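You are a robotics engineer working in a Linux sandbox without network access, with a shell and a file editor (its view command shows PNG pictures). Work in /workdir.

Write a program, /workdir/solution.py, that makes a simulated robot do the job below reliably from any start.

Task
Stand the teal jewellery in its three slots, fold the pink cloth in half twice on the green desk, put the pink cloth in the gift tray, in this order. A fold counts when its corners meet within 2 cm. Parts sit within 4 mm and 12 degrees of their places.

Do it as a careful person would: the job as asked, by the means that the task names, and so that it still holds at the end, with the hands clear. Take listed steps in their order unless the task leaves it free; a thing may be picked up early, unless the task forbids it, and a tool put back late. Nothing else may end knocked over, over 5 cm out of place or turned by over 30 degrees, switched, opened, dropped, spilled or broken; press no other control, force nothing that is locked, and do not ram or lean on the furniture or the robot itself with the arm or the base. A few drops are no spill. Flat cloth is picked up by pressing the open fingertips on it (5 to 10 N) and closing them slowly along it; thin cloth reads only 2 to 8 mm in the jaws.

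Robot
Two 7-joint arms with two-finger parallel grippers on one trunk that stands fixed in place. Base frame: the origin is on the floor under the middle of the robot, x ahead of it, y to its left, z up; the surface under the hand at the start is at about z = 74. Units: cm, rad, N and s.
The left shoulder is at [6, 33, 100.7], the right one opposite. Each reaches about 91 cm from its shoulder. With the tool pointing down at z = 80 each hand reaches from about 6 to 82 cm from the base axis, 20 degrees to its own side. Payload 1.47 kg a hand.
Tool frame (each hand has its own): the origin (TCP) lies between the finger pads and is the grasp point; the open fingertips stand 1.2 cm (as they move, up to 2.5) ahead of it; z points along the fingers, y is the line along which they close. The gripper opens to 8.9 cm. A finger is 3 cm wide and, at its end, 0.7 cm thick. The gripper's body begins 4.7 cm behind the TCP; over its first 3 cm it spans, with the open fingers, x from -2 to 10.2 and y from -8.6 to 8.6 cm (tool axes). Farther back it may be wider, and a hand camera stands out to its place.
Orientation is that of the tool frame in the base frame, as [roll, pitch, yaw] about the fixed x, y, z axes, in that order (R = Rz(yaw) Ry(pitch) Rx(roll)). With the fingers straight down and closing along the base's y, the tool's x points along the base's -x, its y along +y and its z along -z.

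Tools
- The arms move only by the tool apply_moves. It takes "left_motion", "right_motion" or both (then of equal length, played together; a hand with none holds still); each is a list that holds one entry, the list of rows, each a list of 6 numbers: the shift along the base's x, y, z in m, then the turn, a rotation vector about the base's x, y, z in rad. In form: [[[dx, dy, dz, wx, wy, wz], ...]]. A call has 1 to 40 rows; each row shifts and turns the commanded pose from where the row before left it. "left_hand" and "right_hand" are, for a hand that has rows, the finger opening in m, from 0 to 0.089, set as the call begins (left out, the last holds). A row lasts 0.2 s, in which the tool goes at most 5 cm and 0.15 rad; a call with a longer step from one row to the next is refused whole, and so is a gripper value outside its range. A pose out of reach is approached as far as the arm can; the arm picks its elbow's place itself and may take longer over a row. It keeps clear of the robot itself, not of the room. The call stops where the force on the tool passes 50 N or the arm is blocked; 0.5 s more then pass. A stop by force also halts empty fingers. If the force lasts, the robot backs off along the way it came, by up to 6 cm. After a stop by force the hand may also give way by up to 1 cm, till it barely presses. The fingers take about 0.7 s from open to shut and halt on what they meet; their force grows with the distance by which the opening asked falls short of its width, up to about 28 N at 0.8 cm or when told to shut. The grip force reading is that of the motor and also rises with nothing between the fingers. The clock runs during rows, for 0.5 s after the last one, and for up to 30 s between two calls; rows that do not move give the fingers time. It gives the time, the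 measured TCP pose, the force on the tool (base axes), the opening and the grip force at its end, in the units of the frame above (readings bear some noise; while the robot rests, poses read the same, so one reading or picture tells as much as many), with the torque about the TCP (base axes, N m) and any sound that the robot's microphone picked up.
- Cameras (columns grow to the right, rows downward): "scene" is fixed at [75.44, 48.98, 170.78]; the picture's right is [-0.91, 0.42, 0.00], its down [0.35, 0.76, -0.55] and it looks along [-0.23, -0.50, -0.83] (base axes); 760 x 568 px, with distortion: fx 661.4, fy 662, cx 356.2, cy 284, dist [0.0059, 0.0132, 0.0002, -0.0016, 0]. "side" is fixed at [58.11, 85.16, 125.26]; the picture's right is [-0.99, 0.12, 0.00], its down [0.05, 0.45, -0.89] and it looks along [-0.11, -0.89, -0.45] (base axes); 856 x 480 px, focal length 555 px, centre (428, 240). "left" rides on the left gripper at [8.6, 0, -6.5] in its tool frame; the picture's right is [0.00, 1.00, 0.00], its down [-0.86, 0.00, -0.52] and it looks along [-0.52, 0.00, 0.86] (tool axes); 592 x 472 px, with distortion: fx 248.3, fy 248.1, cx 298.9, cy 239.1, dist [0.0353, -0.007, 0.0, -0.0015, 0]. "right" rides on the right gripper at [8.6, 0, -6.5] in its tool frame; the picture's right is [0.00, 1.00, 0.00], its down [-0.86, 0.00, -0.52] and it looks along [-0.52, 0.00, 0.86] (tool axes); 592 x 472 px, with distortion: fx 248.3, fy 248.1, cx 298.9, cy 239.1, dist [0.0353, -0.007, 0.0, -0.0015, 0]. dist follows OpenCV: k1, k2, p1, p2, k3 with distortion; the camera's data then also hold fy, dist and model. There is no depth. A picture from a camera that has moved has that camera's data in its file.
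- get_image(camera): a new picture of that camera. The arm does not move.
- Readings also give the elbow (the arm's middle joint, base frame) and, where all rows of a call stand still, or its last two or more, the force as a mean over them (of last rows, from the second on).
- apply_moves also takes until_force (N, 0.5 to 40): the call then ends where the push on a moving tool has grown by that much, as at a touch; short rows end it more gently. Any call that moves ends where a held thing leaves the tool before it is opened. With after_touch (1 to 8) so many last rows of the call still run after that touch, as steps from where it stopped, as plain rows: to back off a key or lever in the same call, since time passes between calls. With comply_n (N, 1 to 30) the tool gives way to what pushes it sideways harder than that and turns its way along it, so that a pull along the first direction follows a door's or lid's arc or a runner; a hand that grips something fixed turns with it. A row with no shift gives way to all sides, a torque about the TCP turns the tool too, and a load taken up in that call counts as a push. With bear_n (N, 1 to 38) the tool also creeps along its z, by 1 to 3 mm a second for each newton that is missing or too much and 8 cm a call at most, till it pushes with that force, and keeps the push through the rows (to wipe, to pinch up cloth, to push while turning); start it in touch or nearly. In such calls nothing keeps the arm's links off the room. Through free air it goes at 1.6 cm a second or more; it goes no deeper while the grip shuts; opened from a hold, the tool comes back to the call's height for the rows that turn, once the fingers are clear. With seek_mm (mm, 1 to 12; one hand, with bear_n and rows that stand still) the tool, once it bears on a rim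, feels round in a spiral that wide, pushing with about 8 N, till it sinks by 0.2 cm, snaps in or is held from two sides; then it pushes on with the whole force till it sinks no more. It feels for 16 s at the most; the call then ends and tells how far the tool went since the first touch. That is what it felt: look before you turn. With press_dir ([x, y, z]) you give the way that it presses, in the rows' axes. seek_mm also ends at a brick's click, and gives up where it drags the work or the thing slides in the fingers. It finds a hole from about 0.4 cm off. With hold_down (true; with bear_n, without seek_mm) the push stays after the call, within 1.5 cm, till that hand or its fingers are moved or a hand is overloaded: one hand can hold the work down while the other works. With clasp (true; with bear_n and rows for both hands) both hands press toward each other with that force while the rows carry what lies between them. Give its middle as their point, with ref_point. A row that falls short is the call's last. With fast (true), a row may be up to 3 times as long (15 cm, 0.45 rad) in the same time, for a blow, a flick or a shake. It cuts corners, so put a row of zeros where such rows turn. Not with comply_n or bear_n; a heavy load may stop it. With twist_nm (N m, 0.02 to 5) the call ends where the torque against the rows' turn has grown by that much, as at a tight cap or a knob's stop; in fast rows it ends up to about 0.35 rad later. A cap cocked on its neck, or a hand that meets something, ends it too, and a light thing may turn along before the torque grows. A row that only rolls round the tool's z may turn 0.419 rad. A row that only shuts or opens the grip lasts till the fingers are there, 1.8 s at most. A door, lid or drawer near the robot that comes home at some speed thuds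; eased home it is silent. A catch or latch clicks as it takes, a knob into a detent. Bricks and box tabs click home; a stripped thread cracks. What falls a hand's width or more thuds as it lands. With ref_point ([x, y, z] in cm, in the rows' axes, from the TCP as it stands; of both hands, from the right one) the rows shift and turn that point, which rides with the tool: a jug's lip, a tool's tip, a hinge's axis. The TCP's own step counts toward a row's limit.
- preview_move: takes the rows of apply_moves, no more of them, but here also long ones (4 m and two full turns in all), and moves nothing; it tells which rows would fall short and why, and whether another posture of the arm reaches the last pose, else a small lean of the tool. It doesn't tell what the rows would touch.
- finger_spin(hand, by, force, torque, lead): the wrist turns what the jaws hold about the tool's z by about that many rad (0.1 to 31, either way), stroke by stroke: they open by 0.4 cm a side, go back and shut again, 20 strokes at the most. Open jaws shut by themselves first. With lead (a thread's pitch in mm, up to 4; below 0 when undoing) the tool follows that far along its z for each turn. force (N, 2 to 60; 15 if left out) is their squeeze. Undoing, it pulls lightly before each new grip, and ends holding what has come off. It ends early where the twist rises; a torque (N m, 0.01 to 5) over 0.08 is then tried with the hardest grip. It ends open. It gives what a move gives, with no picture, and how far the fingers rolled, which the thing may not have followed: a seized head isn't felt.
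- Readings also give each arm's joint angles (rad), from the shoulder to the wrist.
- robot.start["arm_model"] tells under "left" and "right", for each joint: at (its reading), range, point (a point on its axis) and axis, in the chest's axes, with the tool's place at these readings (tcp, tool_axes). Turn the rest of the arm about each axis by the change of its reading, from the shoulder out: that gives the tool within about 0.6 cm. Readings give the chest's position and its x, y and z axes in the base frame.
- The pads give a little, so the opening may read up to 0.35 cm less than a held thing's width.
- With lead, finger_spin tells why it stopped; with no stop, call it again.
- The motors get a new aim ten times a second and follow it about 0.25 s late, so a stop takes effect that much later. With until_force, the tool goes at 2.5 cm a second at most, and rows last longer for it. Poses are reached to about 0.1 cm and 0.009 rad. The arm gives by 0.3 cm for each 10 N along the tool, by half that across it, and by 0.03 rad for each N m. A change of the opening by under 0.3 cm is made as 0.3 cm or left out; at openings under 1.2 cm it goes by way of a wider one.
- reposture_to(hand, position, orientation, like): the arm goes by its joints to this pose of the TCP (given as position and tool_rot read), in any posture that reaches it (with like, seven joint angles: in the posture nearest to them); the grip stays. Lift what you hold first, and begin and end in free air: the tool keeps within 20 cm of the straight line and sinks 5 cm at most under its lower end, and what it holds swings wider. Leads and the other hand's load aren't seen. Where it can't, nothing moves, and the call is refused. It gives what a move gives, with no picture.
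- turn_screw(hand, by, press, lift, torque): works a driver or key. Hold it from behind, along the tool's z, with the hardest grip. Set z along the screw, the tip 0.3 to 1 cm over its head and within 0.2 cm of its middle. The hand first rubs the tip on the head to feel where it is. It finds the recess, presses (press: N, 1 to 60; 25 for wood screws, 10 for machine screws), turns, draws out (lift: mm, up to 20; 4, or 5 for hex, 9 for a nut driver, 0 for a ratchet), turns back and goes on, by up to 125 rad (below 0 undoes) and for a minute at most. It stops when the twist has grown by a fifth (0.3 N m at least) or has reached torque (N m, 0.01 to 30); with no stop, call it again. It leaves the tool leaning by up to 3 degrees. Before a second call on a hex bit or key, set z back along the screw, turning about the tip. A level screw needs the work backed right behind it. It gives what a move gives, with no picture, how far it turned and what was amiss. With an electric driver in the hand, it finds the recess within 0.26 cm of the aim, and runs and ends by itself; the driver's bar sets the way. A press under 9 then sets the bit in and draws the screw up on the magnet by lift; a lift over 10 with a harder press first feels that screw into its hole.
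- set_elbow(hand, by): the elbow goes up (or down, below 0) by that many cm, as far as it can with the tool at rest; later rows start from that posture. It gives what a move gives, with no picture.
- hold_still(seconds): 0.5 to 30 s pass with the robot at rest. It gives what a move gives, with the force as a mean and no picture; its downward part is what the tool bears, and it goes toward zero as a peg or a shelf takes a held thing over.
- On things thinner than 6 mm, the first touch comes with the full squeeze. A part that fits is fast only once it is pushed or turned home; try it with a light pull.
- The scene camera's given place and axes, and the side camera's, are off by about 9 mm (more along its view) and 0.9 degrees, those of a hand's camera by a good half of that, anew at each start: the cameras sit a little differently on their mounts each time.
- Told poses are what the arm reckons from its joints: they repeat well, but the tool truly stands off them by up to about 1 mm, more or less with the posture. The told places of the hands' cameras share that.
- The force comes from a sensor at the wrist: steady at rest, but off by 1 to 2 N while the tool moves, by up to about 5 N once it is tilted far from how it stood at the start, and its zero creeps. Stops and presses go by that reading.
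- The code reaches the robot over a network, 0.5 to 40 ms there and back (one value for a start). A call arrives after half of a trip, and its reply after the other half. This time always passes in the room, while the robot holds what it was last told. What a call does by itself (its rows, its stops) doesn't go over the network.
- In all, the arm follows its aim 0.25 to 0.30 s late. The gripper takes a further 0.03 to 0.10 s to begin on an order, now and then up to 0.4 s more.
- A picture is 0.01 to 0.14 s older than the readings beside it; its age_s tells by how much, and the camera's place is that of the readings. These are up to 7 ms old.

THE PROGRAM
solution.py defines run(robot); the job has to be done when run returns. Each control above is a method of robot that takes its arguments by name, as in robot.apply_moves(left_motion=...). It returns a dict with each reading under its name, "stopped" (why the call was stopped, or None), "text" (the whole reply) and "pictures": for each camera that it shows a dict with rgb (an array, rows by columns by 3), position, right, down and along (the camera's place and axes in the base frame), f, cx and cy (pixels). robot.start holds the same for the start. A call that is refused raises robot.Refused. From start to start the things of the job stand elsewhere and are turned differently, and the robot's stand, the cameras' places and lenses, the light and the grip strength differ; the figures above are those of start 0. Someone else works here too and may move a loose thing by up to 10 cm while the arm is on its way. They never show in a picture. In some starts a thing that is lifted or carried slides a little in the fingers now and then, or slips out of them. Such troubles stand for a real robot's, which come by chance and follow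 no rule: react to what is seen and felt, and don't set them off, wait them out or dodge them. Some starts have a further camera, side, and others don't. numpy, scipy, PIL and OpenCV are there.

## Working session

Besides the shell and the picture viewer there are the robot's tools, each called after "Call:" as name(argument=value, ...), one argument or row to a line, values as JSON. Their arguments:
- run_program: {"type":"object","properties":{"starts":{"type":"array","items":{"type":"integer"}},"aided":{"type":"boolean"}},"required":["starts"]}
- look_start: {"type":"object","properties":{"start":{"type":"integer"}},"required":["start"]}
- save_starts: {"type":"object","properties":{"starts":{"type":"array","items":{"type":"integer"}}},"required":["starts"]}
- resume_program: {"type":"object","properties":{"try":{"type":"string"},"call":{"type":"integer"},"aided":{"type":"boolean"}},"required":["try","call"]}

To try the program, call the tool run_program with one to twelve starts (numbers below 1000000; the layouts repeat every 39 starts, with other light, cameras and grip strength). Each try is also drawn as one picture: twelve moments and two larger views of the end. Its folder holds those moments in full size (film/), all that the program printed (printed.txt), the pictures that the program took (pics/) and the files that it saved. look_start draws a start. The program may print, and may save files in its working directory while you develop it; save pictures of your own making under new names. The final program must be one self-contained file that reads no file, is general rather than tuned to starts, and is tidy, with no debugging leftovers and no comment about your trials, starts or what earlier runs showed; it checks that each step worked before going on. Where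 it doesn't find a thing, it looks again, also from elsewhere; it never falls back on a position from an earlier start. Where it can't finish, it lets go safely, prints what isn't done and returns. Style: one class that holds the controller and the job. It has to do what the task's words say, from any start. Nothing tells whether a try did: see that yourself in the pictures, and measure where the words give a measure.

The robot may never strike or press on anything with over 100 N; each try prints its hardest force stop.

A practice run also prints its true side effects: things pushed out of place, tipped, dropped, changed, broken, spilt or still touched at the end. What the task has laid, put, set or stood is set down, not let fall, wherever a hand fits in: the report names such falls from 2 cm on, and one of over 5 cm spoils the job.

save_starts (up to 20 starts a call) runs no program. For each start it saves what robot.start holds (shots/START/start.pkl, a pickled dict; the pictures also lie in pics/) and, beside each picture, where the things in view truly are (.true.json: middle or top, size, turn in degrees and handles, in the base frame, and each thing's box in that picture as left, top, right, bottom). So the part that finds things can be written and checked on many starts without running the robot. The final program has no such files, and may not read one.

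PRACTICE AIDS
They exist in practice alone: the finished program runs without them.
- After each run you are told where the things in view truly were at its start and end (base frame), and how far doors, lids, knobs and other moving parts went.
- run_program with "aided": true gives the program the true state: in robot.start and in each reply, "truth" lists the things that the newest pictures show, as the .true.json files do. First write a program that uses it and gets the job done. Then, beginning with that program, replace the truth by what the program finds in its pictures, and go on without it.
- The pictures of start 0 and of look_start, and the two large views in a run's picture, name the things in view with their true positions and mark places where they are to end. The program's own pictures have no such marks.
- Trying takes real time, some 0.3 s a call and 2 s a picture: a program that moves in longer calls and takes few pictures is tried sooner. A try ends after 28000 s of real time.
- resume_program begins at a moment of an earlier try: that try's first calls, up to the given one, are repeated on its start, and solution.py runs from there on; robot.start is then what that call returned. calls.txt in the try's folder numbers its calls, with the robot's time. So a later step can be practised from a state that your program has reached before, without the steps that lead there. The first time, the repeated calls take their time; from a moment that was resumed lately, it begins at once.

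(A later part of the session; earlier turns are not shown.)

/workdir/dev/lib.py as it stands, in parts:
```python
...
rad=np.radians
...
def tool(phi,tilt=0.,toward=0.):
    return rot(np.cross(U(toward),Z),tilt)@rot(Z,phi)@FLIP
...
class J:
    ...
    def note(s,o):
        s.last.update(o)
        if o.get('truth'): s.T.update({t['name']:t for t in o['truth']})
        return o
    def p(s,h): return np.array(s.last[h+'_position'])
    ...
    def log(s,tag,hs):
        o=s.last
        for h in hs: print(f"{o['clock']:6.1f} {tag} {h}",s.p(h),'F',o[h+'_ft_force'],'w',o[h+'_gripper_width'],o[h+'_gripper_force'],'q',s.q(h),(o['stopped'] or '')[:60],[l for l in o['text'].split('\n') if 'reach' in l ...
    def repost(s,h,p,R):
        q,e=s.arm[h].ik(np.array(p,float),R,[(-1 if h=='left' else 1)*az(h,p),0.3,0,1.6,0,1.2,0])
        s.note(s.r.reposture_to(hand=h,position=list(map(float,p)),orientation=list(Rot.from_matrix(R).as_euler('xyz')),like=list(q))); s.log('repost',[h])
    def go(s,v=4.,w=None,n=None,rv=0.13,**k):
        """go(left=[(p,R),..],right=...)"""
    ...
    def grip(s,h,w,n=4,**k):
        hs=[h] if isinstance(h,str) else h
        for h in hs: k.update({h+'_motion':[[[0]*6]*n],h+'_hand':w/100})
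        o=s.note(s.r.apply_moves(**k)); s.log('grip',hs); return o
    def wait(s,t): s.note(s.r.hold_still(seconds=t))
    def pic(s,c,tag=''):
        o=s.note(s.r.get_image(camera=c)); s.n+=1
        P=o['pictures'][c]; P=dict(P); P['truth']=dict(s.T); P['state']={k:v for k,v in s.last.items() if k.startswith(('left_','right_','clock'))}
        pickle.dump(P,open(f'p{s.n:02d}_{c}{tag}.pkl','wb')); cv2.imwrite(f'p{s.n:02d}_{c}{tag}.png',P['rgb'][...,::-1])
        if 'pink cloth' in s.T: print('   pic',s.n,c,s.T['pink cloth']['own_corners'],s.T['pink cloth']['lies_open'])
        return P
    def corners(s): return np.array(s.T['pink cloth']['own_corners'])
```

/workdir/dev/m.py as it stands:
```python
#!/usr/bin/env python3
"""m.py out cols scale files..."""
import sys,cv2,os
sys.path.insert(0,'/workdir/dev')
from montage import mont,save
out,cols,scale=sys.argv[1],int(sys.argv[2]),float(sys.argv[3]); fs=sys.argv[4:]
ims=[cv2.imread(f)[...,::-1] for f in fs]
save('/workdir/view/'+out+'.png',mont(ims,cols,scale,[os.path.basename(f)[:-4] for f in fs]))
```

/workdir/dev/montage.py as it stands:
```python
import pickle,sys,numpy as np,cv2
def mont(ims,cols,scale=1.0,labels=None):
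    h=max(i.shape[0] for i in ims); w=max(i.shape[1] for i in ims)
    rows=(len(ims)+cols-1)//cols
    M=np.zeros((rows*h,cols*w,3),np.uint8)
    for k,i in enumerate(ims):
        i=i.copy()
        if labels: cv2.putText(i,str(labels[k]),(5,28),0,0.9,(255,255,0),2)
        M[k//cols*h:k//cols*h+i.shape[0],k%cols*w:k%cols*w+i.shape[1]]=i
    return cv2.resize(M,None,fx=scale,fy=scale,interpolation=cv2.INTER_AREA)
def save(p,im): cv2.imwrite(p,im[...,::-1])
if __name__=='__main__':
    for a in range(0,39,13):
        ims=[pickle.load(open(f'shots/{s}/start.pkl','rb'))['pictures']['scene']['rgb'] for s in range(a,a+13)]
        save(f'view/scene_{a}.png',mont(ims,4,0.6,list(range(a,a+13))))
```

Call:
resume_program(
  try="005_start0",
  call=44,
  aided=true,
)

```text
start 0: the program ran to its end; ended at 94 s after 19 calls; force stops 0; side effects: gt cloth is still touched; picture: runs/006_start0/film.png
truly, at the start (base frame, cm): blue gift tray middle [65.7, -37.5, 75.4], turned -33.0 degrees; teal resin bangle middle [47.2, 20.8, 78.2], turned 95.0 degrees; teal resin ring middle [47.8, 13.4, 76.5], turned 95.0 degrees; teal resin pendant middle [48.3, 8.1, 76.7], turned 95.0 degrees; pink cloth middle [68.1, 21.7, 75.5], its own corners [[70.0, 11.8, 74.1], [63.8, 19.8, 74.2], [74.2, 33.5, 74.4], [70.9, 28.4, 74.6]], 25% lying open; green desk top [64.9, -6.2, 74.0], turned -90.0 degrees; gift tray top [63.7, -40.6, 74.4], turned -33.0 degrees; jewellery rest middle [47.6, 15.5, 75.0], turned -85.0 degrees
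truly, at the end (base frame, cm): blue gift tray middle [65.7, -37.5, 75.4], turned -33.0 degrees; teal resin bangle middle [47.2, 20.8, 78.2], turned 95.0 degrees; teal resin ring middle [47.8, 13.4, 76.5], turned 95.0 degrees; teal resin pendant middle [48.3, 8.1, 76.7], turned 95.0 degrees; pink cloth middle [63.1, 6.9, 105.8], its own corners [[62.3, -12.6, 107.7], [65.8, 10.1, 96.8], [57.6, 18.7, 93.7], [61.8, 13.6, 109.4]], 15% lying open; green desk top [64.9, -6.2, 74.0], turned -90.0 degrees; gift tray top [63.7, -40.6, 74.4], turned -33.0 degrees; jewellery rest middle [47.6, 15.5, 75.0], turned -85.0 degrees
truly, parts that move: door lever turns from 0 (shut) to 40 (open) degrees: -0 at the start, -0 to -0 on the way, -0 at the end
.52  0.32  0.71 -0.18  1.76 -0.47]  []
   pic 1 left [[58.1, -3.1, 117.6], [60.5, -0.3, 92.9], [60.0, -2.2, 82.3], [55.4, 2.5, 97.1]] 0.12
  81.4 go left [50.29 11.32 99.53] F [-0.5, 0.9, -0.6] w 6.01 0.1 q [ 1.83 -1.53 -1.28  2.6   1.09 -0.39 -2.38]  []
   pic 2 left [[58.1, -3.1, 117.6], [60.3, -0.2, 92.9], [59.6, -2.1, 82.3], [55.5, 2.9, 97.2]] 0.12
  83.2 go left [55.37  2.7  97.87] F [-0.2, 0.7, -0.8] w 6.01 0.1 q [ 2.25 -1.67 -1.35  2.38  0.81 -0.6  -2.31]  []
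   pic 3 left [[58.1, -3.1, 117.6], [60.6, -1.2, 93.0], [59.6, -2.5, 82.2], [57.5, 3.4, 97.3]] 0.1
  85.6 grip left [55.34  2.7  97.86] F [-0.5, 0.5, -0.8] w 0.23 28.1 q [ 2.25 -1.67 -1.35  2.38  0.81 -0.6  -2.31]  []
   pic 4 left [[58.1, -3.1, 117.6], [60.9, -1.6, 93.1], [59.7, -2.5, 82.2], [55.5, 2.5, 97.3]] 0.08
  89.1 go left [ 61.99   9.99 110.03] F [0.0, 0.2, -0.4] w 0.23 28.0 q [ 2.42 -0.27 -2.    1.67  0.1   0.95 -0.73]  []
  89.1 go right [ 62.01  -9.94 109.99] F [-0.5, -0.6, 0.2] w 0.16 21.3 q [-0.01  0.14  0.31  1.67  0.37  0.98 -0.91]  []
   pic 5 side [[62.4, -9.2, 107.7], [67.5, 9.5, 98.0], [57.4, 14.9, 93.7], [61.9, 10.2, 109.5]] 0.19
  90.4 go left [ 61.97  11.01 109.92] F [0.2, -0.1, -0.6] w 0.23 27.9 q [ 2.38 -0.26 -1.98  1.68  0.12  0.95 -0.76]  []
  90.4 go right [ 62.04 -10.96 109.96] F [-0.3, -0.4, 0.4] w 0.16 20.9 q [-0.02  0.13  0.3   1.67  0.38  0.99 -0.93]  []
   pic 6 side [[62.4, -10.2, 107.7], [67.2, 9.8, 97.6], [57.5, 16.2, 93.7], [61.8, 11.2, 109.4]] 0.19
  91.6 go left [ 62.    12.01 110.04] F [0.0, 0.1, -0.8] w 0.23 28.0 q [ 2.34 -0.25 -1.97  1.69  0.14  0.96 -0.79]  []
  91.6 go right [ 62.03 -12.02 109.96] F [-0.1, -0.3, 0.2] w 0.16 21.2 q [-0.04  0.12  0.3   1.68  0.39  1.   -0.95]  []
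   pic 7 side [[62.4, -11.3, 107.7], [67.0, 10.0, 97.5], [57.8, 17.3, 93.8], [61.9, 12.2, 109.5]] 0.18
  92.6 go left [ 61.97  12.94 110.07] F [0.1, -0.6, -0.6] w 0.23 28.0 q [ 2.31 -0.24 -1.96  1.7   0.15  0.97 -0.82]  []
  92.6 go right [ 61.94 -12.98 110.02] F [0.2, 0.7, 0.4] w 0.16 20.7 q [-0.05  0.11  0.29  1.69  0.41  1.01 -0.98]  []
   pic 8 side [[62.3, -12.2, 107.8], [66.0, 10.0, 97.0], [57.7, 18.3, 93.8], [61.8, 13.2, 109.5]] 0.16
  93.7 go left [ 61.97  13.37 109.96] F [0.2, -3.3, -0.7] w 0.23 28.1 q [ 2.29 -0.24 -1.95  1.7   0.16  0.97 -0.83]  []
  93.7 go right [ 61.95 -13.33 110.  ] F [0.1, 3.5, 0.4] w 0.16 20.7 q [-0.06  0.11  0.29  1.69  0.41  1.01 -0.99]  []
   pic 9 side [[62.3, -12.6, 107.7], [65.8, 10.1, 96.8], [57.6, 18.7, 93.7], [61.8, 13.6, 109.4]] 0.15
```

```bash
cd /workdir/runs/006_start0; /workdir/dev/m.py a 3 0.7 p02*.png p03*.png p04*.png p05*.png p09*.png film/11*
```

```text
(no output)
```

View /workdir/view/a.png

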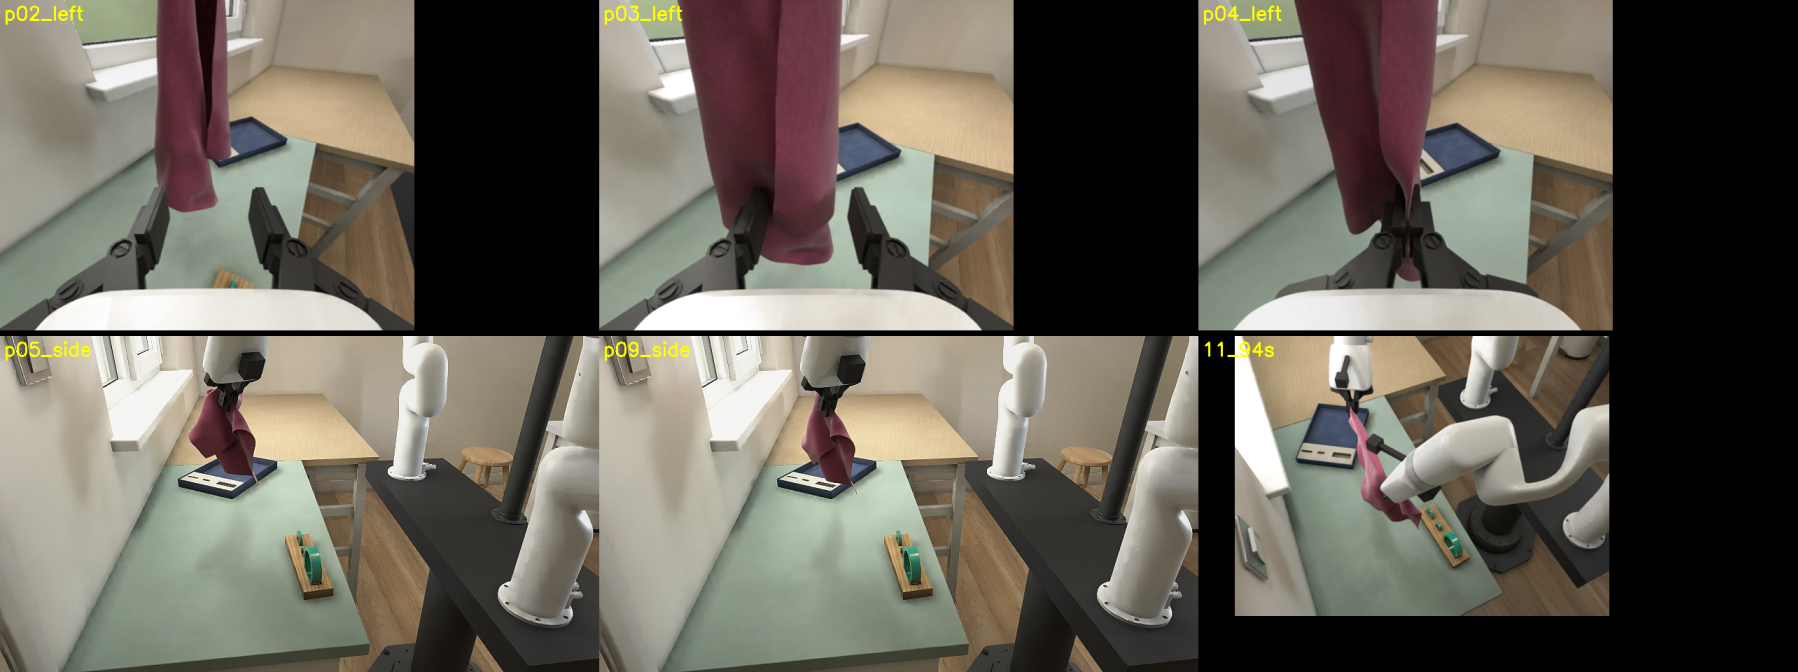

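```bash
cd /workdir; cat >> dev/lib.py <<'E'
    def pinch(s,h,xy,phi,w=3,f=6,tilt=0,toward=0,R=None):
        R=tool(phi,tilt,toward) if R is None else R
        s.go(**{h:(np.r_[xy[:2],81],R)},w=w)
        s.go(**{h:(np.r_[xy[:2],77.5],R)},v=2)
        s.go(**{h:(np.r_[xy[:2],75],R)},v=0.5,until_force=2)
        s.grip(h,0,n=5,bear_n=f)
E
cat > solution.py <<'E'
import sys; sys.path.insert(0,'/workdir/dev')
from lib import *
def run(robot):
    j=J(robot)
    Rl=tool(rad(-90),rad(15),rad(-60)); Rr=tool(rad(90),rad(15),rad(60))
    j.go(left=([74,17,97],None),right=([74,-9,97],None),v=2)
    j.go(left=[([74,17,91],None),([58,17,78.5],Rl)],right=[([74,-9,91],None),([58,-9,78.5],Rr)],v=1.5)
    j.pic('scene')
    j.grip(['left','right'],4)
    j.go(left=([55,20,90],None),right=([55,-12,90],None),v=2)
    j.go(right=([45,-30,103],tool(0)),w=8.9)
    j.repost('left',[58,8,100],tool(0,rad(30),0)); j.pic('left'); j.pic('scene')
E
```

```text
(no output)
```

Call:
resume_program(
  try="006_start0",
  call=63,
  aided=true,
)

```text
start 0: the program ran to its end; ended at 111 s after 9 calls; force stops 0; side effects: none; picture: runs/007_start0/film.png
truly, at the start (base frame, cm): blue gift tray middle [65.7, -37.5, 75.4], turned -33.0 degrees; teal resin bangle middle [47.2, 20.8, 78.2], turned 95.0 degrees; teal resin ring middle [47.8, 13.4, 76.5], turned 95.0 degrees; teal resin pendant middle [48.3, 8.1, 76.7], turned 95.0 degrees; pink cloth middle [68.1, 21.7, 75.5], its own corners [[70.0, 11.8, 74.1], [63.8, 19.8, 74.2], [74.2, 33.5, 74.4], [70.9, 28.4, 74.6]], 25% lying open; green desk top [64.9, -6.2, 74.0], turned -90.0 degrees; gift tray top [63.7, -40.6, 74.4], turned -33.0 degrees; jewellery rest middle [47.6, 15.5, 75.0], turned -85.0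 degrees
truly, at the end (base frame, cm): blue gift tray middle [65.7, -37.5, 75.4], turned -33.0 degrees; teal resin bangle middle [47.2, 20.8, 78.2], turned 95.0 degrees; teal resin ring middle [47.8, 13.4, 76.5], turned 95.0 degrees; teal resin pendant middle [48.3, 8.1, 76.7], turned 95.0 degrees; pink cloth middle [59.4, 11.6, 74.5], its own corners [[56.4, -9.0, 74.1], [69.5, 16.3, 74.2], [63.2, 25.8, 74.1], [52.4, 17.9, 75.5]], 47% lying open; green desk top [64.9, -6.2, 74.0], turned -90.0 degrees; gift tray top [63.7, -40.6, 74.4], turned -33.0 degrees; jewellery rest middle [47.6, 15.5, 75.0], turned -85.0 degrees
  96.3 go left [74.15 17.25 97.04] F [-0.1, -1.5, -0.4] w 0.23 27.8 q [ 2.66 -0.74 -2.27  1.4  -0.18  0.86 -0.81]  []
  96.3 go right [74.12 -9.14 97.01] F [-0.2, 1.6, 0.0] w 0.16 21.2 q [ 0.06  0.64  0.27  1.32  0.28  0.84 -0.95]  []
 100.7 go left [58.   17.06 78.46] F [0.3, 0.2, -0.4] w 0.23 28.1 q [ 2.6  -0.6  -2.35  2.11 -0.47  0.46 -1.04]  []
 100.7 go right [58.04 -9.06 78.57] F [-0.5, 0.1, 0.5] w 0.16 21.2 q [ 0.13  0.51  0.28  2.02  0.06  0.43 -1.27]  []
   pic 1 scene [[58.3, -8.9, 76.2], [69.5, 16.4, 74.4], [63.3, 25.7, 74.1], [58.1, 17.4, 78.0]] 0.32
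 102.5 grip left [57.96 16.97 78.48] F [0.3, 0.3, -0.2] w 4.03 0.0 q [ 2.6  -0.6  -2.35  2.11 -0.47  0.46 -1.03]  []
 102.5 grip right [58.06 -9.08 78.57] F [-0.4, -0.4, 0.4] w 3.95 0.0 q [ 0.12  0.51  0.29  2.02  0.07  0.43 -1.27]  []
 104.6 go left [55.04 19.95 90.01] F [0.2, 0.2, -0.3] w 4.03 0.0 q [ 2.13 -0.28 -1.9   2.19 -0.1   0.68 -1.29]  []
 104.6 go right [ 54.97 -12.1   89.96] F [-0.3, -0.6, 0.3] w 3.95 0.0 q [ 0.02  0.17  0.35  2.12  0.17  0.68 -1.34]  []
 108.2 go right [ 45.06 -29.91 103.04] F [-0.2, -0.7, 0.1] w 8.84 0.0 q [-0.17 -0.3   0.22  2.16  0.07  1.28  0.02]  []
 111.3 repost left [57.96  8.03 99.98] F [-0.2, -0.1, -0.8] w 4.03 0.0 q [ 0.53  0.05 -0.03  2.06 -0.44  0.61  0.81]  []
   pic 2 left [[56.4, -9.0, 74.1], [69.5, 16.3, 74.2], [63.2, 25.8, 74.1], [52.4, 17.9, 75.5]] 0.47
   pic 3 scene [[56.4, -9.0, 74.1], [69.5, 16.3, 74.2], [63.2, 25.8, 74.1], [52.4, 17.9, 75.5]] 0.47
```

```bash
cd /workdir/runs/007_start0; /workdir/dev/m.py a 3 0.8 p0*.png
```

```text
(no output)
```

View /workdir/view/a.png

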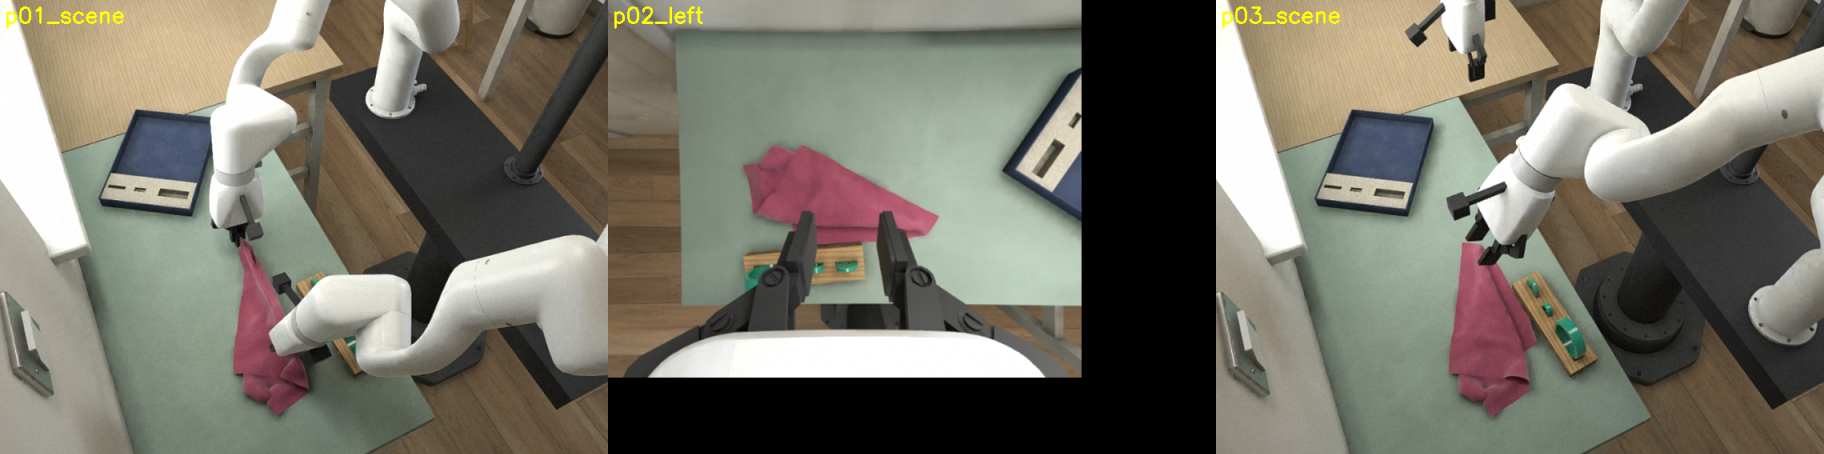

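```bash
cd /workdir; cat > dev/top.py <<'E'
#!/usr/bin/env python3
import sys,pickle,numpy as np,cv2,os
sys.path.insert(0,'/workdir/dev')
from montage import mont,save
def project(P,X):
    d=np.asarray(X,float)-P['position']; z=d@P['along']; x=d@P['right']/z; y=d@P['down']/z
    k1,k2,p1,p2,k3=P.get('dist',[0]*5); r=x*x+y*y; g=1+k1*r+k2*r*r+k3*r**3
    u=x*g+2*p1*x*y+p2*(r+2*x*x); v=y*g+p1*(r+2*y*y)+2*p2*x*y
    return np.stack([P['f']*u+P['cx'],P.get('fy',P['f'])*v+P['cy']],-1)
def top(P,c,half=24,res=0.1,z=74.1):
    g=np.arange(-half,half,res); X=np.stack(np.broadcast_arrays(c[0]-g[:,None],c[1]-g[None,:],z),-1)
    uv=project(P,X).astype(np.float32)
    im=cv2.remap(P['rgb'],uv[...,0],uv[...,1],cv2.INTER_CUBIC)
    px=lambda p:(int(round((c[1]-p[1]+half)/res)),int(round((c[0]-p[0]+half)/res)))
    return im,px
if __name__=='__main__':
    ims=[];fs=sys.argv[4:]
    for f in fs:
        P=pickle.load(open(f,'rb')); t=P['truth']['pink cloth']; C=np.array(t['own_corners'])
        im,px=top(P,np.round(t['centre']))
        for i,c in enumerate(C): cv2.circle(im,px(c),3,(0,0,255),-1); cv2.putText(im,str(i),px(c+[0.5,-0.5,0]),0,0.6,(0,0,255),2)
        cv2.putText(im,str(np.round(t['centre'][:2])),(5,470),0,0.6,(255,255,0),2)
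        ims.append(im)
    save('/workdir/view/'+sys.argv[1]+'.png',mont(ims,int(sys.argv[2]),float(sys.argv[3]),[os.path.basename(f)[:-4] for f in fs]))
E
chmod +x dev/top.py
cat >> dev/lib.py <<'E'
    def look(s,c=None,h='left'):
        c=np.array(s.T['pink cloth']['centre']) if c is None else c
        s.go(**{h:([c[0]-14,c[1],100],tool(0,rad(30),0))},w=8.9); return s.pic(h)
E
cat > solution.py <<'E'
import sys; sys.path.insert(0,'/workdir/dev')
from lib import *
def run(robot):
    j=J(robot); j.look(); C=j.corners()
    j.pinch('right',C[0]+[1.0,1.5,0],rad(90),w=3)
    j.pic('right')
    j.pinch('left',C[1]+[-1.0,-1.0,0],rad(-70),w=3)
    j.pic('left')
    j.go(left=(j.p('left')+[0,0,10],None),right=(j.p('right')+[0,0,10],None),v=2)
    j.pic('left');j.pic('right')
    Rl=tool(rad(-90),rad(20),rad(-45)); Rr=tool(rad(90),rad(20),rad(45))
    j.go(left=([70,16,110],Rl),right=([70,-8,110],Rr),v=2)
    j.pic('side')
    for d in (1,1.5,2,2.5,3,3.5):
        j.go(left=([70,16+d,110],None),right=([70,-8-d,110],None),v=0.5)
        if abs(j.last['left_ft_force'][1]-j.last['right_ft_force'][1])>3: break
    j.pic('side'); j.pic('scene')
E
```

```text
(no output)
```

Call:
resume_program(
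  try="007_start0",
  call=72,
  aided=true,
)

```text
start 0: the program ran to its end; ended at 144 s after 25 calls; force stops 0; side effects: gt cloth is still touched; picture: runs/008_start0/film.png
truly, at the start (base frame, cm): blue gift tray middle [65.7, -37.5, 75.4], turned -33.0 degrees; teal resin bangle middle [47.2, 20.8, 78.2], turned 95.0 degrees; teal resin ring middle [47.8, 13.4, 76.5], turned 95.0 degrees; teal resin pendant middle [48.3, 8.1, 76.7], turned 95.0 degrees; pink cloth middle [68.1, 21.7, 75.5], its own corners [[70.0, 11.8, 74.1], [63.8, 19.8, 74.2], [74.2, 33.5, 74.4], [70.9, 28.4, 74.6]], 25% lying open; green desk top [64.9, -6.2, 74.0], turned -90.0 degrees; gift tray top [63.7, -40.6, 74.4], turned -33.0 degrees; jewellery rest middle [47.6, 15.5, 75.0], turned -85.0 degrees
truly, at the end (base frame, cm): blue gift tray middle [65.7, -37.5, 75.4], turned -33.0 degrees; teal resin bangle middle [47.2, 20.8, 78.2], turned 95.0 degrees; teal resin ring middle [47.8, 13.4, 76.5], turned 95.0 degrees; teal resin pendant middle [48.3, 8.1, 76.7], turned 95.0 degrees; pink cloth middle [70.6, 19.4, 97.4], its own corners [[78.2, 11.9, 83.0], [70.6, 19.5, 108.0], [73.5, 25.7, 98.5], [69.8, 23.5, 92.7]], 12% lying open; green desk top [64.9, -6.2, 74.0], turned -90.0 degrees; gift tray top [63.7, -40.6, 74.4], turned -33.0 degrees; jewellery rest middle [47.6, 15.5, 75.0], turned -85.0 degrees
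c 3 left [[57.3, -9.0, 74.0], [68.3, 15.8, 74.5], [64.0, 26.2, 74.1], [53.5, 18.0, 75.5]] 0.46
 135.0 go left [68.42 15.24 86.16] F [0.2, 0.4, -0.1] w 0.21 7.9 q [ 0.26  0.72  0.02  1.32 -0.01  1.1  -0.95]  []
 135.0 go right [57.45 -7.38 86.56] F [-0.2, -1.0, 0.3] w 0.0 20.1 q [ 0.09  0.48  0.43  1.74 -0.24  0.96 -0.95]  []
   pic 4 left [[59.0, -6.6, 74.1], [68.2, 15.8, 84.0], [69.2, 23.5, 76.1], [60.3, 20.5, 75.7]] 0.33
   pic 5 right [[59.0, -6.6, 74.1], [68.2, 15.8, 84.1], [69.2, 23.6, 76.1], [60.3, 20.5, 75.7]] 0.33
 138.5 go left [ 69.98  15.93 109.96] F [-0.2, 0.2, -0.8] w 0.21 7.9 q [ 0.09  0.44  0.16  1.18  0.12  1.23 -1.37]  []
 138.5 go right [ 70.14  -7.98 109.91] F [0.1, -1.3, 0.2] w 0.0 20.3 q [ 0.05  0.58  0.47  1.02 -0.13  1.26 -1.15]  []
   pic 6 side [[77.8, 8.3, 82.8], [70.5, 16.0, 107.8], [73.4, 22.3, 98.4], [69.3, 20.2, 92.7]] 0.12
 139.7 go left [ 70.01  17.07 110.03] F [0.1, 0.0, -0.6] w 0.21 7.9 q [ 0.07  0.43  0.15  1.19  0.13  1.23 -1.4 ]  []
 139.7 go right [ 69.96  -8.93 110.03] F [0.3, -0.6, 0.2] w 0.0 20.2 q [ 0.02  0.56  0.47  1.06 -0.11  1.25 -1.17]  []
 140.7 go left [ 70.08  17.5  109.99] F [-0.1, 0.1, -0.5] w 0.21 8.1 q [ 0.07  0.43  0.15  1.19  0.13  1.23 -1.4 ]  []
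 140.7 go right [ 69.97  -9.49 110.01] F [-0.4, -0.9, 0.6] w 0.0 19.9 q [ 0.01  0.55  0.47  1.07 -0.11  1.25 -1.18]  []
 141.7 go left [ 69.93  17.96 109.94] F [-0.1, 0.1, -0.7] w 0.21 7.9 q [ 0.06  0.42  0.15  1.21  0.14  1.23 -1.41]  []
 141.7 go right [ 70.07 -10.05 110.03] F [-0.3, -0.7, 0.2] w 0.0 20.1 q [ 0.    0.55  0.47  1.07 -0.1   1.25 -1.19]  []
 142.6 go left [ 69.99  18.54 110.07] F [-0.1, 0.0, -0.7] w 0.21 8.0 q [ 0.05  0.42  0.15  1.2   0.14  1.23 -1.42]  []
 142.6 go right [ 69.97 -10.53 109.88] F [-0.5, -0.9, 0.6] w 0.0 20.1 q [-0.01  0.54  0.47  1.1  -0.1   1.24 -1.19]  []
 143.4 go left [ 69.97  19.01 109.92] F [-0.2, -0.1, -0.8] w 0.21 8.0 q [ 0.04  0.42  0.15  1.22  0.14  1.23 -1.43]  []
 143.4 go right [ 70.03 -10.97 110.1 ] F [-0.6, -0.7, 0.5] w 0.0 19.7 q [-0.02  0.53  0.47  1.09 -0.09  1.24 -1.2 ]  []
 144.3 go left [ 70.04  19.47 110.1 ] F [0.1, 0.3, -0.6] w 0.21 8.1 q [ 0.03  0.42  0.15  1.21  0.15  1.24 -1.44]  []
 144.3 go right [ 70.01 -11.57 109.98] F [0.0, -0.7, 0.6] w 0.0 19.8 q [-0.04  0.52  0.47  1.11 -0.09  1.24 -1.21]  []
   pic 7 side [[78.1, 12.0, 82.9], [70.6, 19.5, 108.0], [73.5, 25.7, 98.5], [69.7, 23.7, 92.8]] 0.12
   pic 8 scene [[78.2, 11.9, 83.0], [70.6, 19.5, 108.0], [73.5, 25.7, 98.5], [69.8, 23.5, 92.7]] 0.12
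```

```bash
cd /workdir/runs/008_start0; head -16 printed.txt | cut -c1-150; /workdir/dev/top.py t 1 1 p01_left.pkl; /workdir/dev/m.py a 3 0.8 ../../view/t.png p02*.png p03*.png p04*.png p05*.png p07*.png
```

```text
 113.0 go left [45.42 11.58 99.98] F [-0.5, -0.3, -1.0] w 8.89 0.0 q [ 0.56 -0.37  0.03  2.48 -0.47  0.64  0.91]  []
   pic 1 left [[56.4, -9.0, 74.1], [69.5, 16.3, 74.2], [63.2, 25.8, 74.1], [52.4, 17.9, 75.5]] 0.47
 117.0 go right [57.48 -7.63 81.07] F [-0.2, -0.5, 0.4] w 3.04 0.0 q [ 0.11  0.57  0.41  1.77 -0.28  0.86 -0.92]  []
 117.9 go right [57.36 -7.46 77.56] F [0.0, -0.5, 0.8] w 3.04 0.1 q [ 0.12  0.63  0.38  1.79 -0.32  0.78 -0.9 ]  []
 119.3 go right [57.36 -7.43 76.66] F [-0.2, -0.9, 0.9] w 3.04 0.1 q [ 0.13  0.65  0.38  1.79 -0.33  0.76 -0.9 ] stopped in row 4 (right hand): the fo
 121.2 grip right [57.48 -7.37 76.57] F [-1.2, -1.2, 5.6] w 0.0 19.8 q [ 0.13  0.65  0.37  1.79 -0.33  0.76 -0.9 ]  []
   pic 2 right [[57.2, -9.0, 74.0], [69.6, 16.3, 74.2], [63.2, 25.8, 74.1], [52.4, 17.9, 75.6]] 0.46
 124.6 go left [68.59 15.36 81.02] F [0.4, -0.1, -0.1] w 2.96 0.1 q [ 0.27  0.79  0.    1.36 -0.01  1.   -0.94]  []
 125.8 go left [68.38 15.32 77.48] F [0.2, 0.0, 0.0] w 2.96 0.0 q [ 0.27  0.83  0.01  1.38 -0.01  0.93 -0.94]  []
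 127.1 go left [68.49 15.27 76.66] F [0.4, -0.3, 1.0] w 2.96 0.2 q [ 0.27  0.85  0.01  1.37 -0.01  0.92 -0.95] stopped in row 4 (left hand): the force
 133.4 grip left [68.51 15.23 76.61] F [-1.1, 0.0, 5.9] w 0.21 8.2 q [ 0.27  0.85  0.01  1.38 -0.01  0.91 -0.95]  []
   pic 3 left [[57.3, -9.0, 74.0], [68.3, 15.8, 74.5], [64.0, 26.2, 74.1], [53.5, 18.0, 75.5]] 0.46
 135.0 go left [68.42 15.24 86.16] F [0.2, 0.4, -0.1] w 0.21 7.9 q [ 0.26  0.72  0.02  1.32 -0.01  1.1  -0.95]  []
 135.0 go right [57.45 -7.38 86.56] F [-0.2, -1.0, 0.3] w 0.0 20.1 q [ 0.09  0.48  0.43  1.74 -0.24  0.96 -0.95]  []
   pic 4 left [[59.0, -6.6, 74.1], [68.2, 15.8, 84.0], [69.2, 23.5, 76.1], [60.3, 20.5, 75.7]] 0.33
   pic 5 right [[59.0, -6.6, 74.1], [68.2, 15.8, 84.1], [69.2, 23.6, 76.1], [60.3, 20.5, 75.7]] 0.33
```

View /workdir/view/a.png

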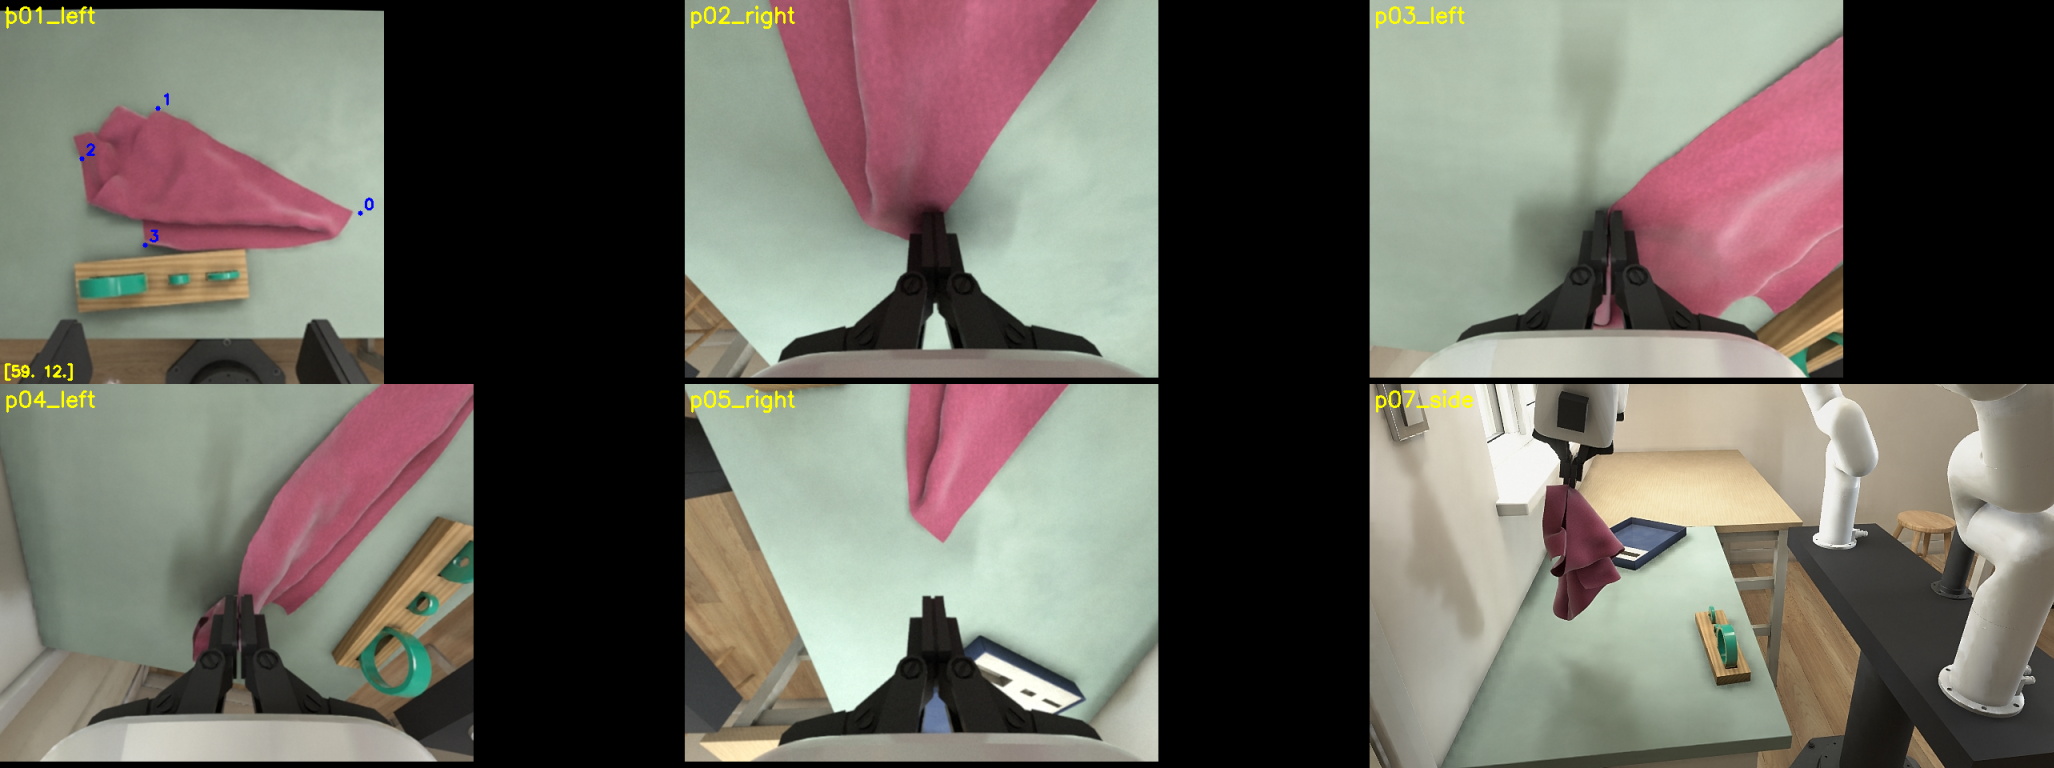

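```bash
cd /workdir; cat >> dev/lib.py <<'E'
    def pinch(s,h,xy,phi,w=4,f=7,tilt=0,toward=0,R=None):
        R=tool(phi,tilt,toward) if R is None else R
        s.go(**{h:[(np.r_[xy[:2],84],R),(np.r_[xy[:2],77.6],R)]},w=w)
        s.go(**{h:(np.r_[xy[:2],75],R)},v=0.5,until_force=2)
        s.note(s.r.apply_moves(**{h+'_motion':[[[0]*6]*3]},bear_n=f)); s.log('bear',[h])
        s.grip(h,0,n=5,bear_n=f)
    def stretch(s,x,y,z,d0,fmax=3):
        for d in np.arange(d0,22,0.5):
            s.go(left=([x,y+d,z],None),right=([x,y-d,z],None),v=0.5)
            if abs(s.last['left_ft_force'][1]-s.last['right_ft_force'][1])>fmax: break
        return d
E
cat > solution.py <<'E'
import sys; sys.path.insert(0,'/workdir/dev')
from lib import *
def run(robot):
    j=J(robot); j.look(); C=j.corners()
    j.go(left=([55,20,95],tool(0)))
    j.pinch('right',[56,-6.3],0)
    j.pic('right')
    j.pinch('left',[53.3,15.2],0)
    j.pic('left')
    j.go(left=(j.p('left')+[0,0,10],None),right=(j.p('right')+[0,0,10],None),v=2)
    j.pic('left');j.pic('right')
    Rl=tool(0,rad(20),0); Rr=tool(0,rad(20),0)
    j.go(left=([72,16,110],Rl),right=([72,-6,110],Rr),v=2)
    j.stretch(72,5,110,11.5)
    j.pic('side'); j.pic('scene')
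E
```

```text
(no output)
```

Call:
resume_program(
  try="007_start0",
  call=72,
  aided=true,
)

```text
start 0: the program ran to its end; ended at 146 s after 20 calls; force stops 0; side effects: gt cloth is still touched; picture: runs/009_start0/film.png
truly, at the start (base frame, cm): blue gift tray middle [65.7, -37.5, 75.4], turned -33.0 degrees; teal resin bangle middle [47.2, 20.8, 78.2], turned 95.0 degrees; teal resin ring middle [47.8, 13.4, 76.5], turned 95.0 degrees; teal resin pendant middle [48.3, 8.1, 76.7], turned 95.0 degrees; pink cloth middle [68.1, 21.7, 75.5], its own corners [[70.0, 11.8, 74.1], [63.8, 19.8, 74.2], [74.2, 33.5, 74.4], [70.9, 28.4, 74.6]], 25% lying open; green desk top [64.9, -6.2, 74.0], turned -90.0 degrees; gift tray top [63.7, -40.6, 74.4], turned -33.0 degrees; jewellery rest middle [47.6, 15.5, 75.0], turned -85.0 degrees
truly, at the end (base frame, cm): blue gift tray middle [65.7, -37.5, 75.4], turned -33.0 degrees; teal resin bangle middle [47.2, 20.8, 78.2], turned 95.0 degrees; teal resin ring middle [47.8, 13.4, 76.5], turned 95.0 degrees; teal resin pendant middle [48.3, 8.1, 76.7], turned 95.0 degrees; pink cloth middle [73.8, 6.3, 97.0], its own corners [[72.9, -7.7, 106.9], [72.8, -5.3, 80.9], [75.4, 23.1, 85.8], [71.4, 16.4, 108.8]], 15% lying open; green desk top [64.9, -6.2, 74.0], turned -90.0 degrees; gift tray top [63.7, -40.6, 74.4], turned -33.0 degrees; jewellery rest middle [47.6, 15.5, 75.0], turned -85.0 degrees
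9, 75.5]] 0.47
 115.3 go left [54.99 20.   94.94] F [0.0, -0.4, -0.3] w 8.89 0.0 q [ 0.51  0.14 -0.26  1.92  0.05  1.08  0.23]  []
 118.9 go right [56.   -6.42 77.51] F [-0.3, -0.5, 0.4] w 4.0 0.0 q [ 0.17  0.61  0.35  1.83 -0.29  0.75  0.67]  []
 120.3 go right [55.97 -6.3  76.58] F [-0.7, -0.6, 1.4] w 4.0 0.1 q [ 0.18  0.63  0.34  1.83 -0.29  0.74  0.68] stopped in row 4 (right hand): the force on the tool changed []
 121.4 bear right [56.06 -6.26 76.56] F [-1.9, -0.9, 6.9] w 4.0 0.2 q [ 0.18  0.63  0.34  1.83 -0.29  0.73  0.68]  []
 127.8 grip right [56.11 -6.18 76.63] F [0.5, 0.1, 6.0] w 0.23 3.8 q [ 0.19  0.63  0.34  1.82 -0.29  0.73  0.69]  []
   pic 2 right [[56.4, -6.9, 74.0], [69.3, 15.3, 74.1], [63.0, 25.7, 74.1], [52.1, 16.7, 75.5]] 0.46
 129.8 go left [53.3  15.2  77.53] F [0.4, -0.1, 0.0] w 3.95 0.0 q [ 0.53  0.42 -0.17  2.1   0.12  0.63  0.27]  []
 131.2 go left [53.3  15.15 76.53] F [0.3, -0.2, 0.6] w 3.95 0.2 q [ 0.52  0.44 -0.17  2.1   0.13  0.61  0.27] stopped in row 5 (left hand): the force on the tool changed  []
 132.3 bear left [53.47 15.06 76.47] F [-0.5, -0.5, 6.5] w 4.0 0.5 q [ 0.52  0.45 -0.16  2.1   0.14  0.6   0.26]  []
 138.7 grip left [53.49 15.04 76.57] F [-0.5, -1.3, 6.5] w 0.23 6.0 q [ 0.52  0.45 -0.16  2.09  0.13  0.61  0.26]  []
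   pic 3 left [[56.2, -6.9, 74.0], [69.1, 15.7, 74.1], [62.4, 26.2, 74.1], [52.5, 15.0, 75.6]] 0.44
 141.1 go left [53.26 15.2  86.16] F [0.2, -0.9, 0.2] w 0.23 5.9 q [ 0.54  0.25 -0.19  2.06  0.07  0.84  0.31]  []
 141.1 go right [56.12 -6.16 86.62] F [-0.1, -0.2, 0.4] w 0.21 3.7 q [ 0.16  0.45  0.39  1.77 -0.21  0.95  0.63]  []
   pic 4 left [[55.9, -7.2, 83.4], [64.5, 14.4, 74.1], [59.1, 27.4, 74.1], [52.3, 15.2, 85.2]] 0.31
   pic 5 right [[55.9, -7.2, 83.4], [64.5, 14.4, 74.1], [59.1, 27.4, 74.1], [52.3, 15.2, 85.2]] 0.31
 145.0 go left [ 71.97  15.98 109.98] F [-0.2, -2.6, -1.1] w 0.23 5.6 q [ 0.43  0.5  -0.22  1.11  0.02  1.2   0.25]  []
 145.0 go right [ 71.92  -5.89 109.92] F [-0.2, 1.8, 0.6] w 0.23 4.1 q [ 0.31  0.73  0.29  0.74 -0.36  1.39  0.51]  []
 145.9 go left [ 72.    16.42 110.  ] F [-0.3, -3.2, -0.7] w 0.23 6.0 q [ 0.42  0.49 -0.22  1.12  0.02  1.2   0.24]  []
 145.9 go right [ 72.03  -6.48 110.05] F [0.0, 2.1, -0.1] w 0.21 3.7 q [ 0.3   0.71  0.29  0.76 -0.35  1.38  0.5 ]  []
   pic 6 side [[73.0, -7.6, 106.8], [74.5, -5.2, 80.9], [74.5, 23.2, 85.7], [71.4, 16.4, 108.8]] 0.16
   pic 7 scene [[72.9, -7.7, 106.9], [72.8, -5.3, 80.9], [75.4, 23.1, 85.8], [71.4, 16.4, 108.8]] 0.15
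```

```bash
cd /workdir/runs/009_start0; head -16 printed.txt | cut -c1-150;  /workdir/dev/m.py a 3 0.7  p0[2-7]*.png
```

```text
 113.6 go left [ 45.52  11.51 100.08] F [-0.3, -0.1, -0.9] w 8.89 0.1 q [ 0.56 -0.36  0.03  2.47 -0.46  0.64  0.91]  []
   pic 1 left [[56.4, -9.0, 74.1], [69.5, 16.3, 74.2], [63.2, 25.8, 74.1], [52.4, 17.9, 75.5]] 0.47
 115.3 go left [54.99 20.   94.94] F [0.0, -0.4, -0.3] w 8.89 0.0 q [ 0.51  0.14 -0.26  1.92  0.05  1.08  0.23]  []
 118.9 go right [56.   -6.42 77.51] F [-0.3, -0.5, 0.4] w 4.0 0.0 q [ 0.17  0.61  0.35  1.83 -0.29  0.75  0.67]  []
 120.3 go right [55.97 -6.3  76.58] F [-0.7, -0.6, 1.4] w 4.0 0.1 q [ 0.18  0.63  0.34  1.83 -0.29  0.74  0.68] stopped in row 4 (right hand): the for
 121.4 bear right [56.06 -6.26 76.56] F [-1.9, -0.9, 6.9] w 4.0 0.2 q [ 0.18  0.63  0.34  1.83 -0.29  0.73  0.68]  []
 127.8 grip right [56.11 -6.18 76.63] F [0.5, 0.1, 6.0] w 0.23 3.8 q [ 0.19  0.63  0.34  1.82 -0.29  0.73  0.69]  []
   pic 2 right [[56.4, -6.9, 74.0], [69.3, 15.3, 74.1], [63.0, 25.7, 74.1], [52.1, 16.7, 75.5]] 0.46
 129.8 go left [53.3  15.2  77.53] F [0.4, -0.1, 0.0] w 3.95 0.0 q [ 0.53  0.42 -0.17  2.1   0.12  0.63  0.27]  []
 131.2 go left [53.3  15.15 76.53] F [0.3, -0.2, 0.6] w 3.95 0.2 q [ 0.52  0.44 -0.17  2.1   0.13  0.61  0.27] stopped in row 5 (left hand): the force
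 132.3 bear left [53.47 15.06 76.47] F [-0.5, -0.5, 6.5] w 4.0 0.5 q [ 0.52  0.45 -0.16  2.1   0.14  0.6   0.26]  []
 138.7 grip left [53.49 15.04 76.57] F [-0.5, -1.3, 6.5] w 0.23 6.0 q [ 0.52  0.45 -0.16  2.09  0.13  0.61  0.26]  []
   pic 3 left [[56.2, -6.9, 74.0], [69.1, 15.7, 74.1], [62.4, 26.2, 74.1], [52.5, 15.0, 75.6]] 0.44
 141.1 go left [53.26 15.2  86.16] F [0.2, -0.9, 0.2] w 0.23 5.9 q [ 0.54  0.25 -0.19  2.06  0.07  0.84  0.31]  []
 141.1 go right [56.12 -6.16 86.62] F [-0.1, -0.2, 0.4] w 0.21 3.7 q [ 0.16  0.45  0.39  1.77 -0.21  0.95  0.63]  []
   pic 4 left [[55.9, -7.2, 83.4], [64.5, 14.4, 74.1], [59.1, 27.4, 74.1], [52.3, 15.2, 85.2]] 0.31
```

View /workdir/view/a.png

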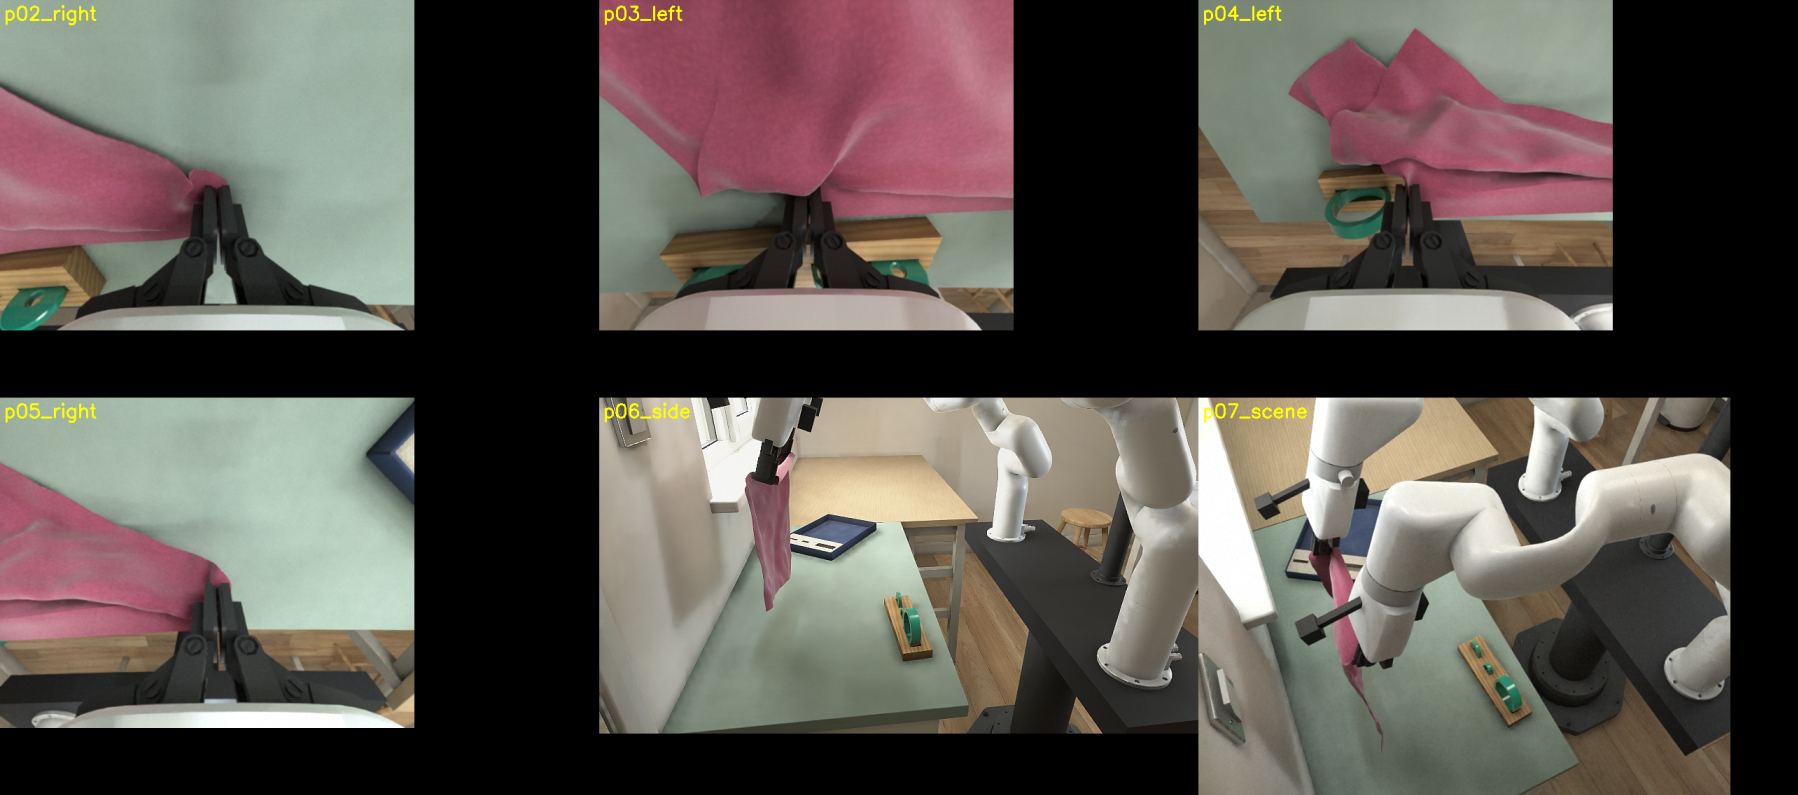

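```bash
cd /workdir; cat > solution.py <<'E'
import sys; sys.path.insert(0,'/workdir/dev')
from lib import *
def run(robot):
    j=J(robot)
    j.grip(['left','right'],0)
    T=lambda a,t:tool(rad(a),rad(t),rad(a))
    j.go(left=([79,17,106],T(-10,35)),right=([79,-5,106],T(20,35)),v=2)
    j.wait(1); j.pic('side')
    j.go(left=[([79,17,101.5],T(-10,35)),([55,17,77.5],T(0,0))],right=[([79,-5,101.5],T(20,35)),([55,-5,77.5],T(0,0))],v=1.5)
    j.pic('scene')
    j.grip(['left','right'],4)
    j.go(left=([55,17,90],None),right=([55,-5,90],None),v=2)
    j.go(right=([45,-30,103],tool(0)),w=8.9)
    j.look(np.array([68,6])); j.pic('scene')
E
```

```text
(no output)
```

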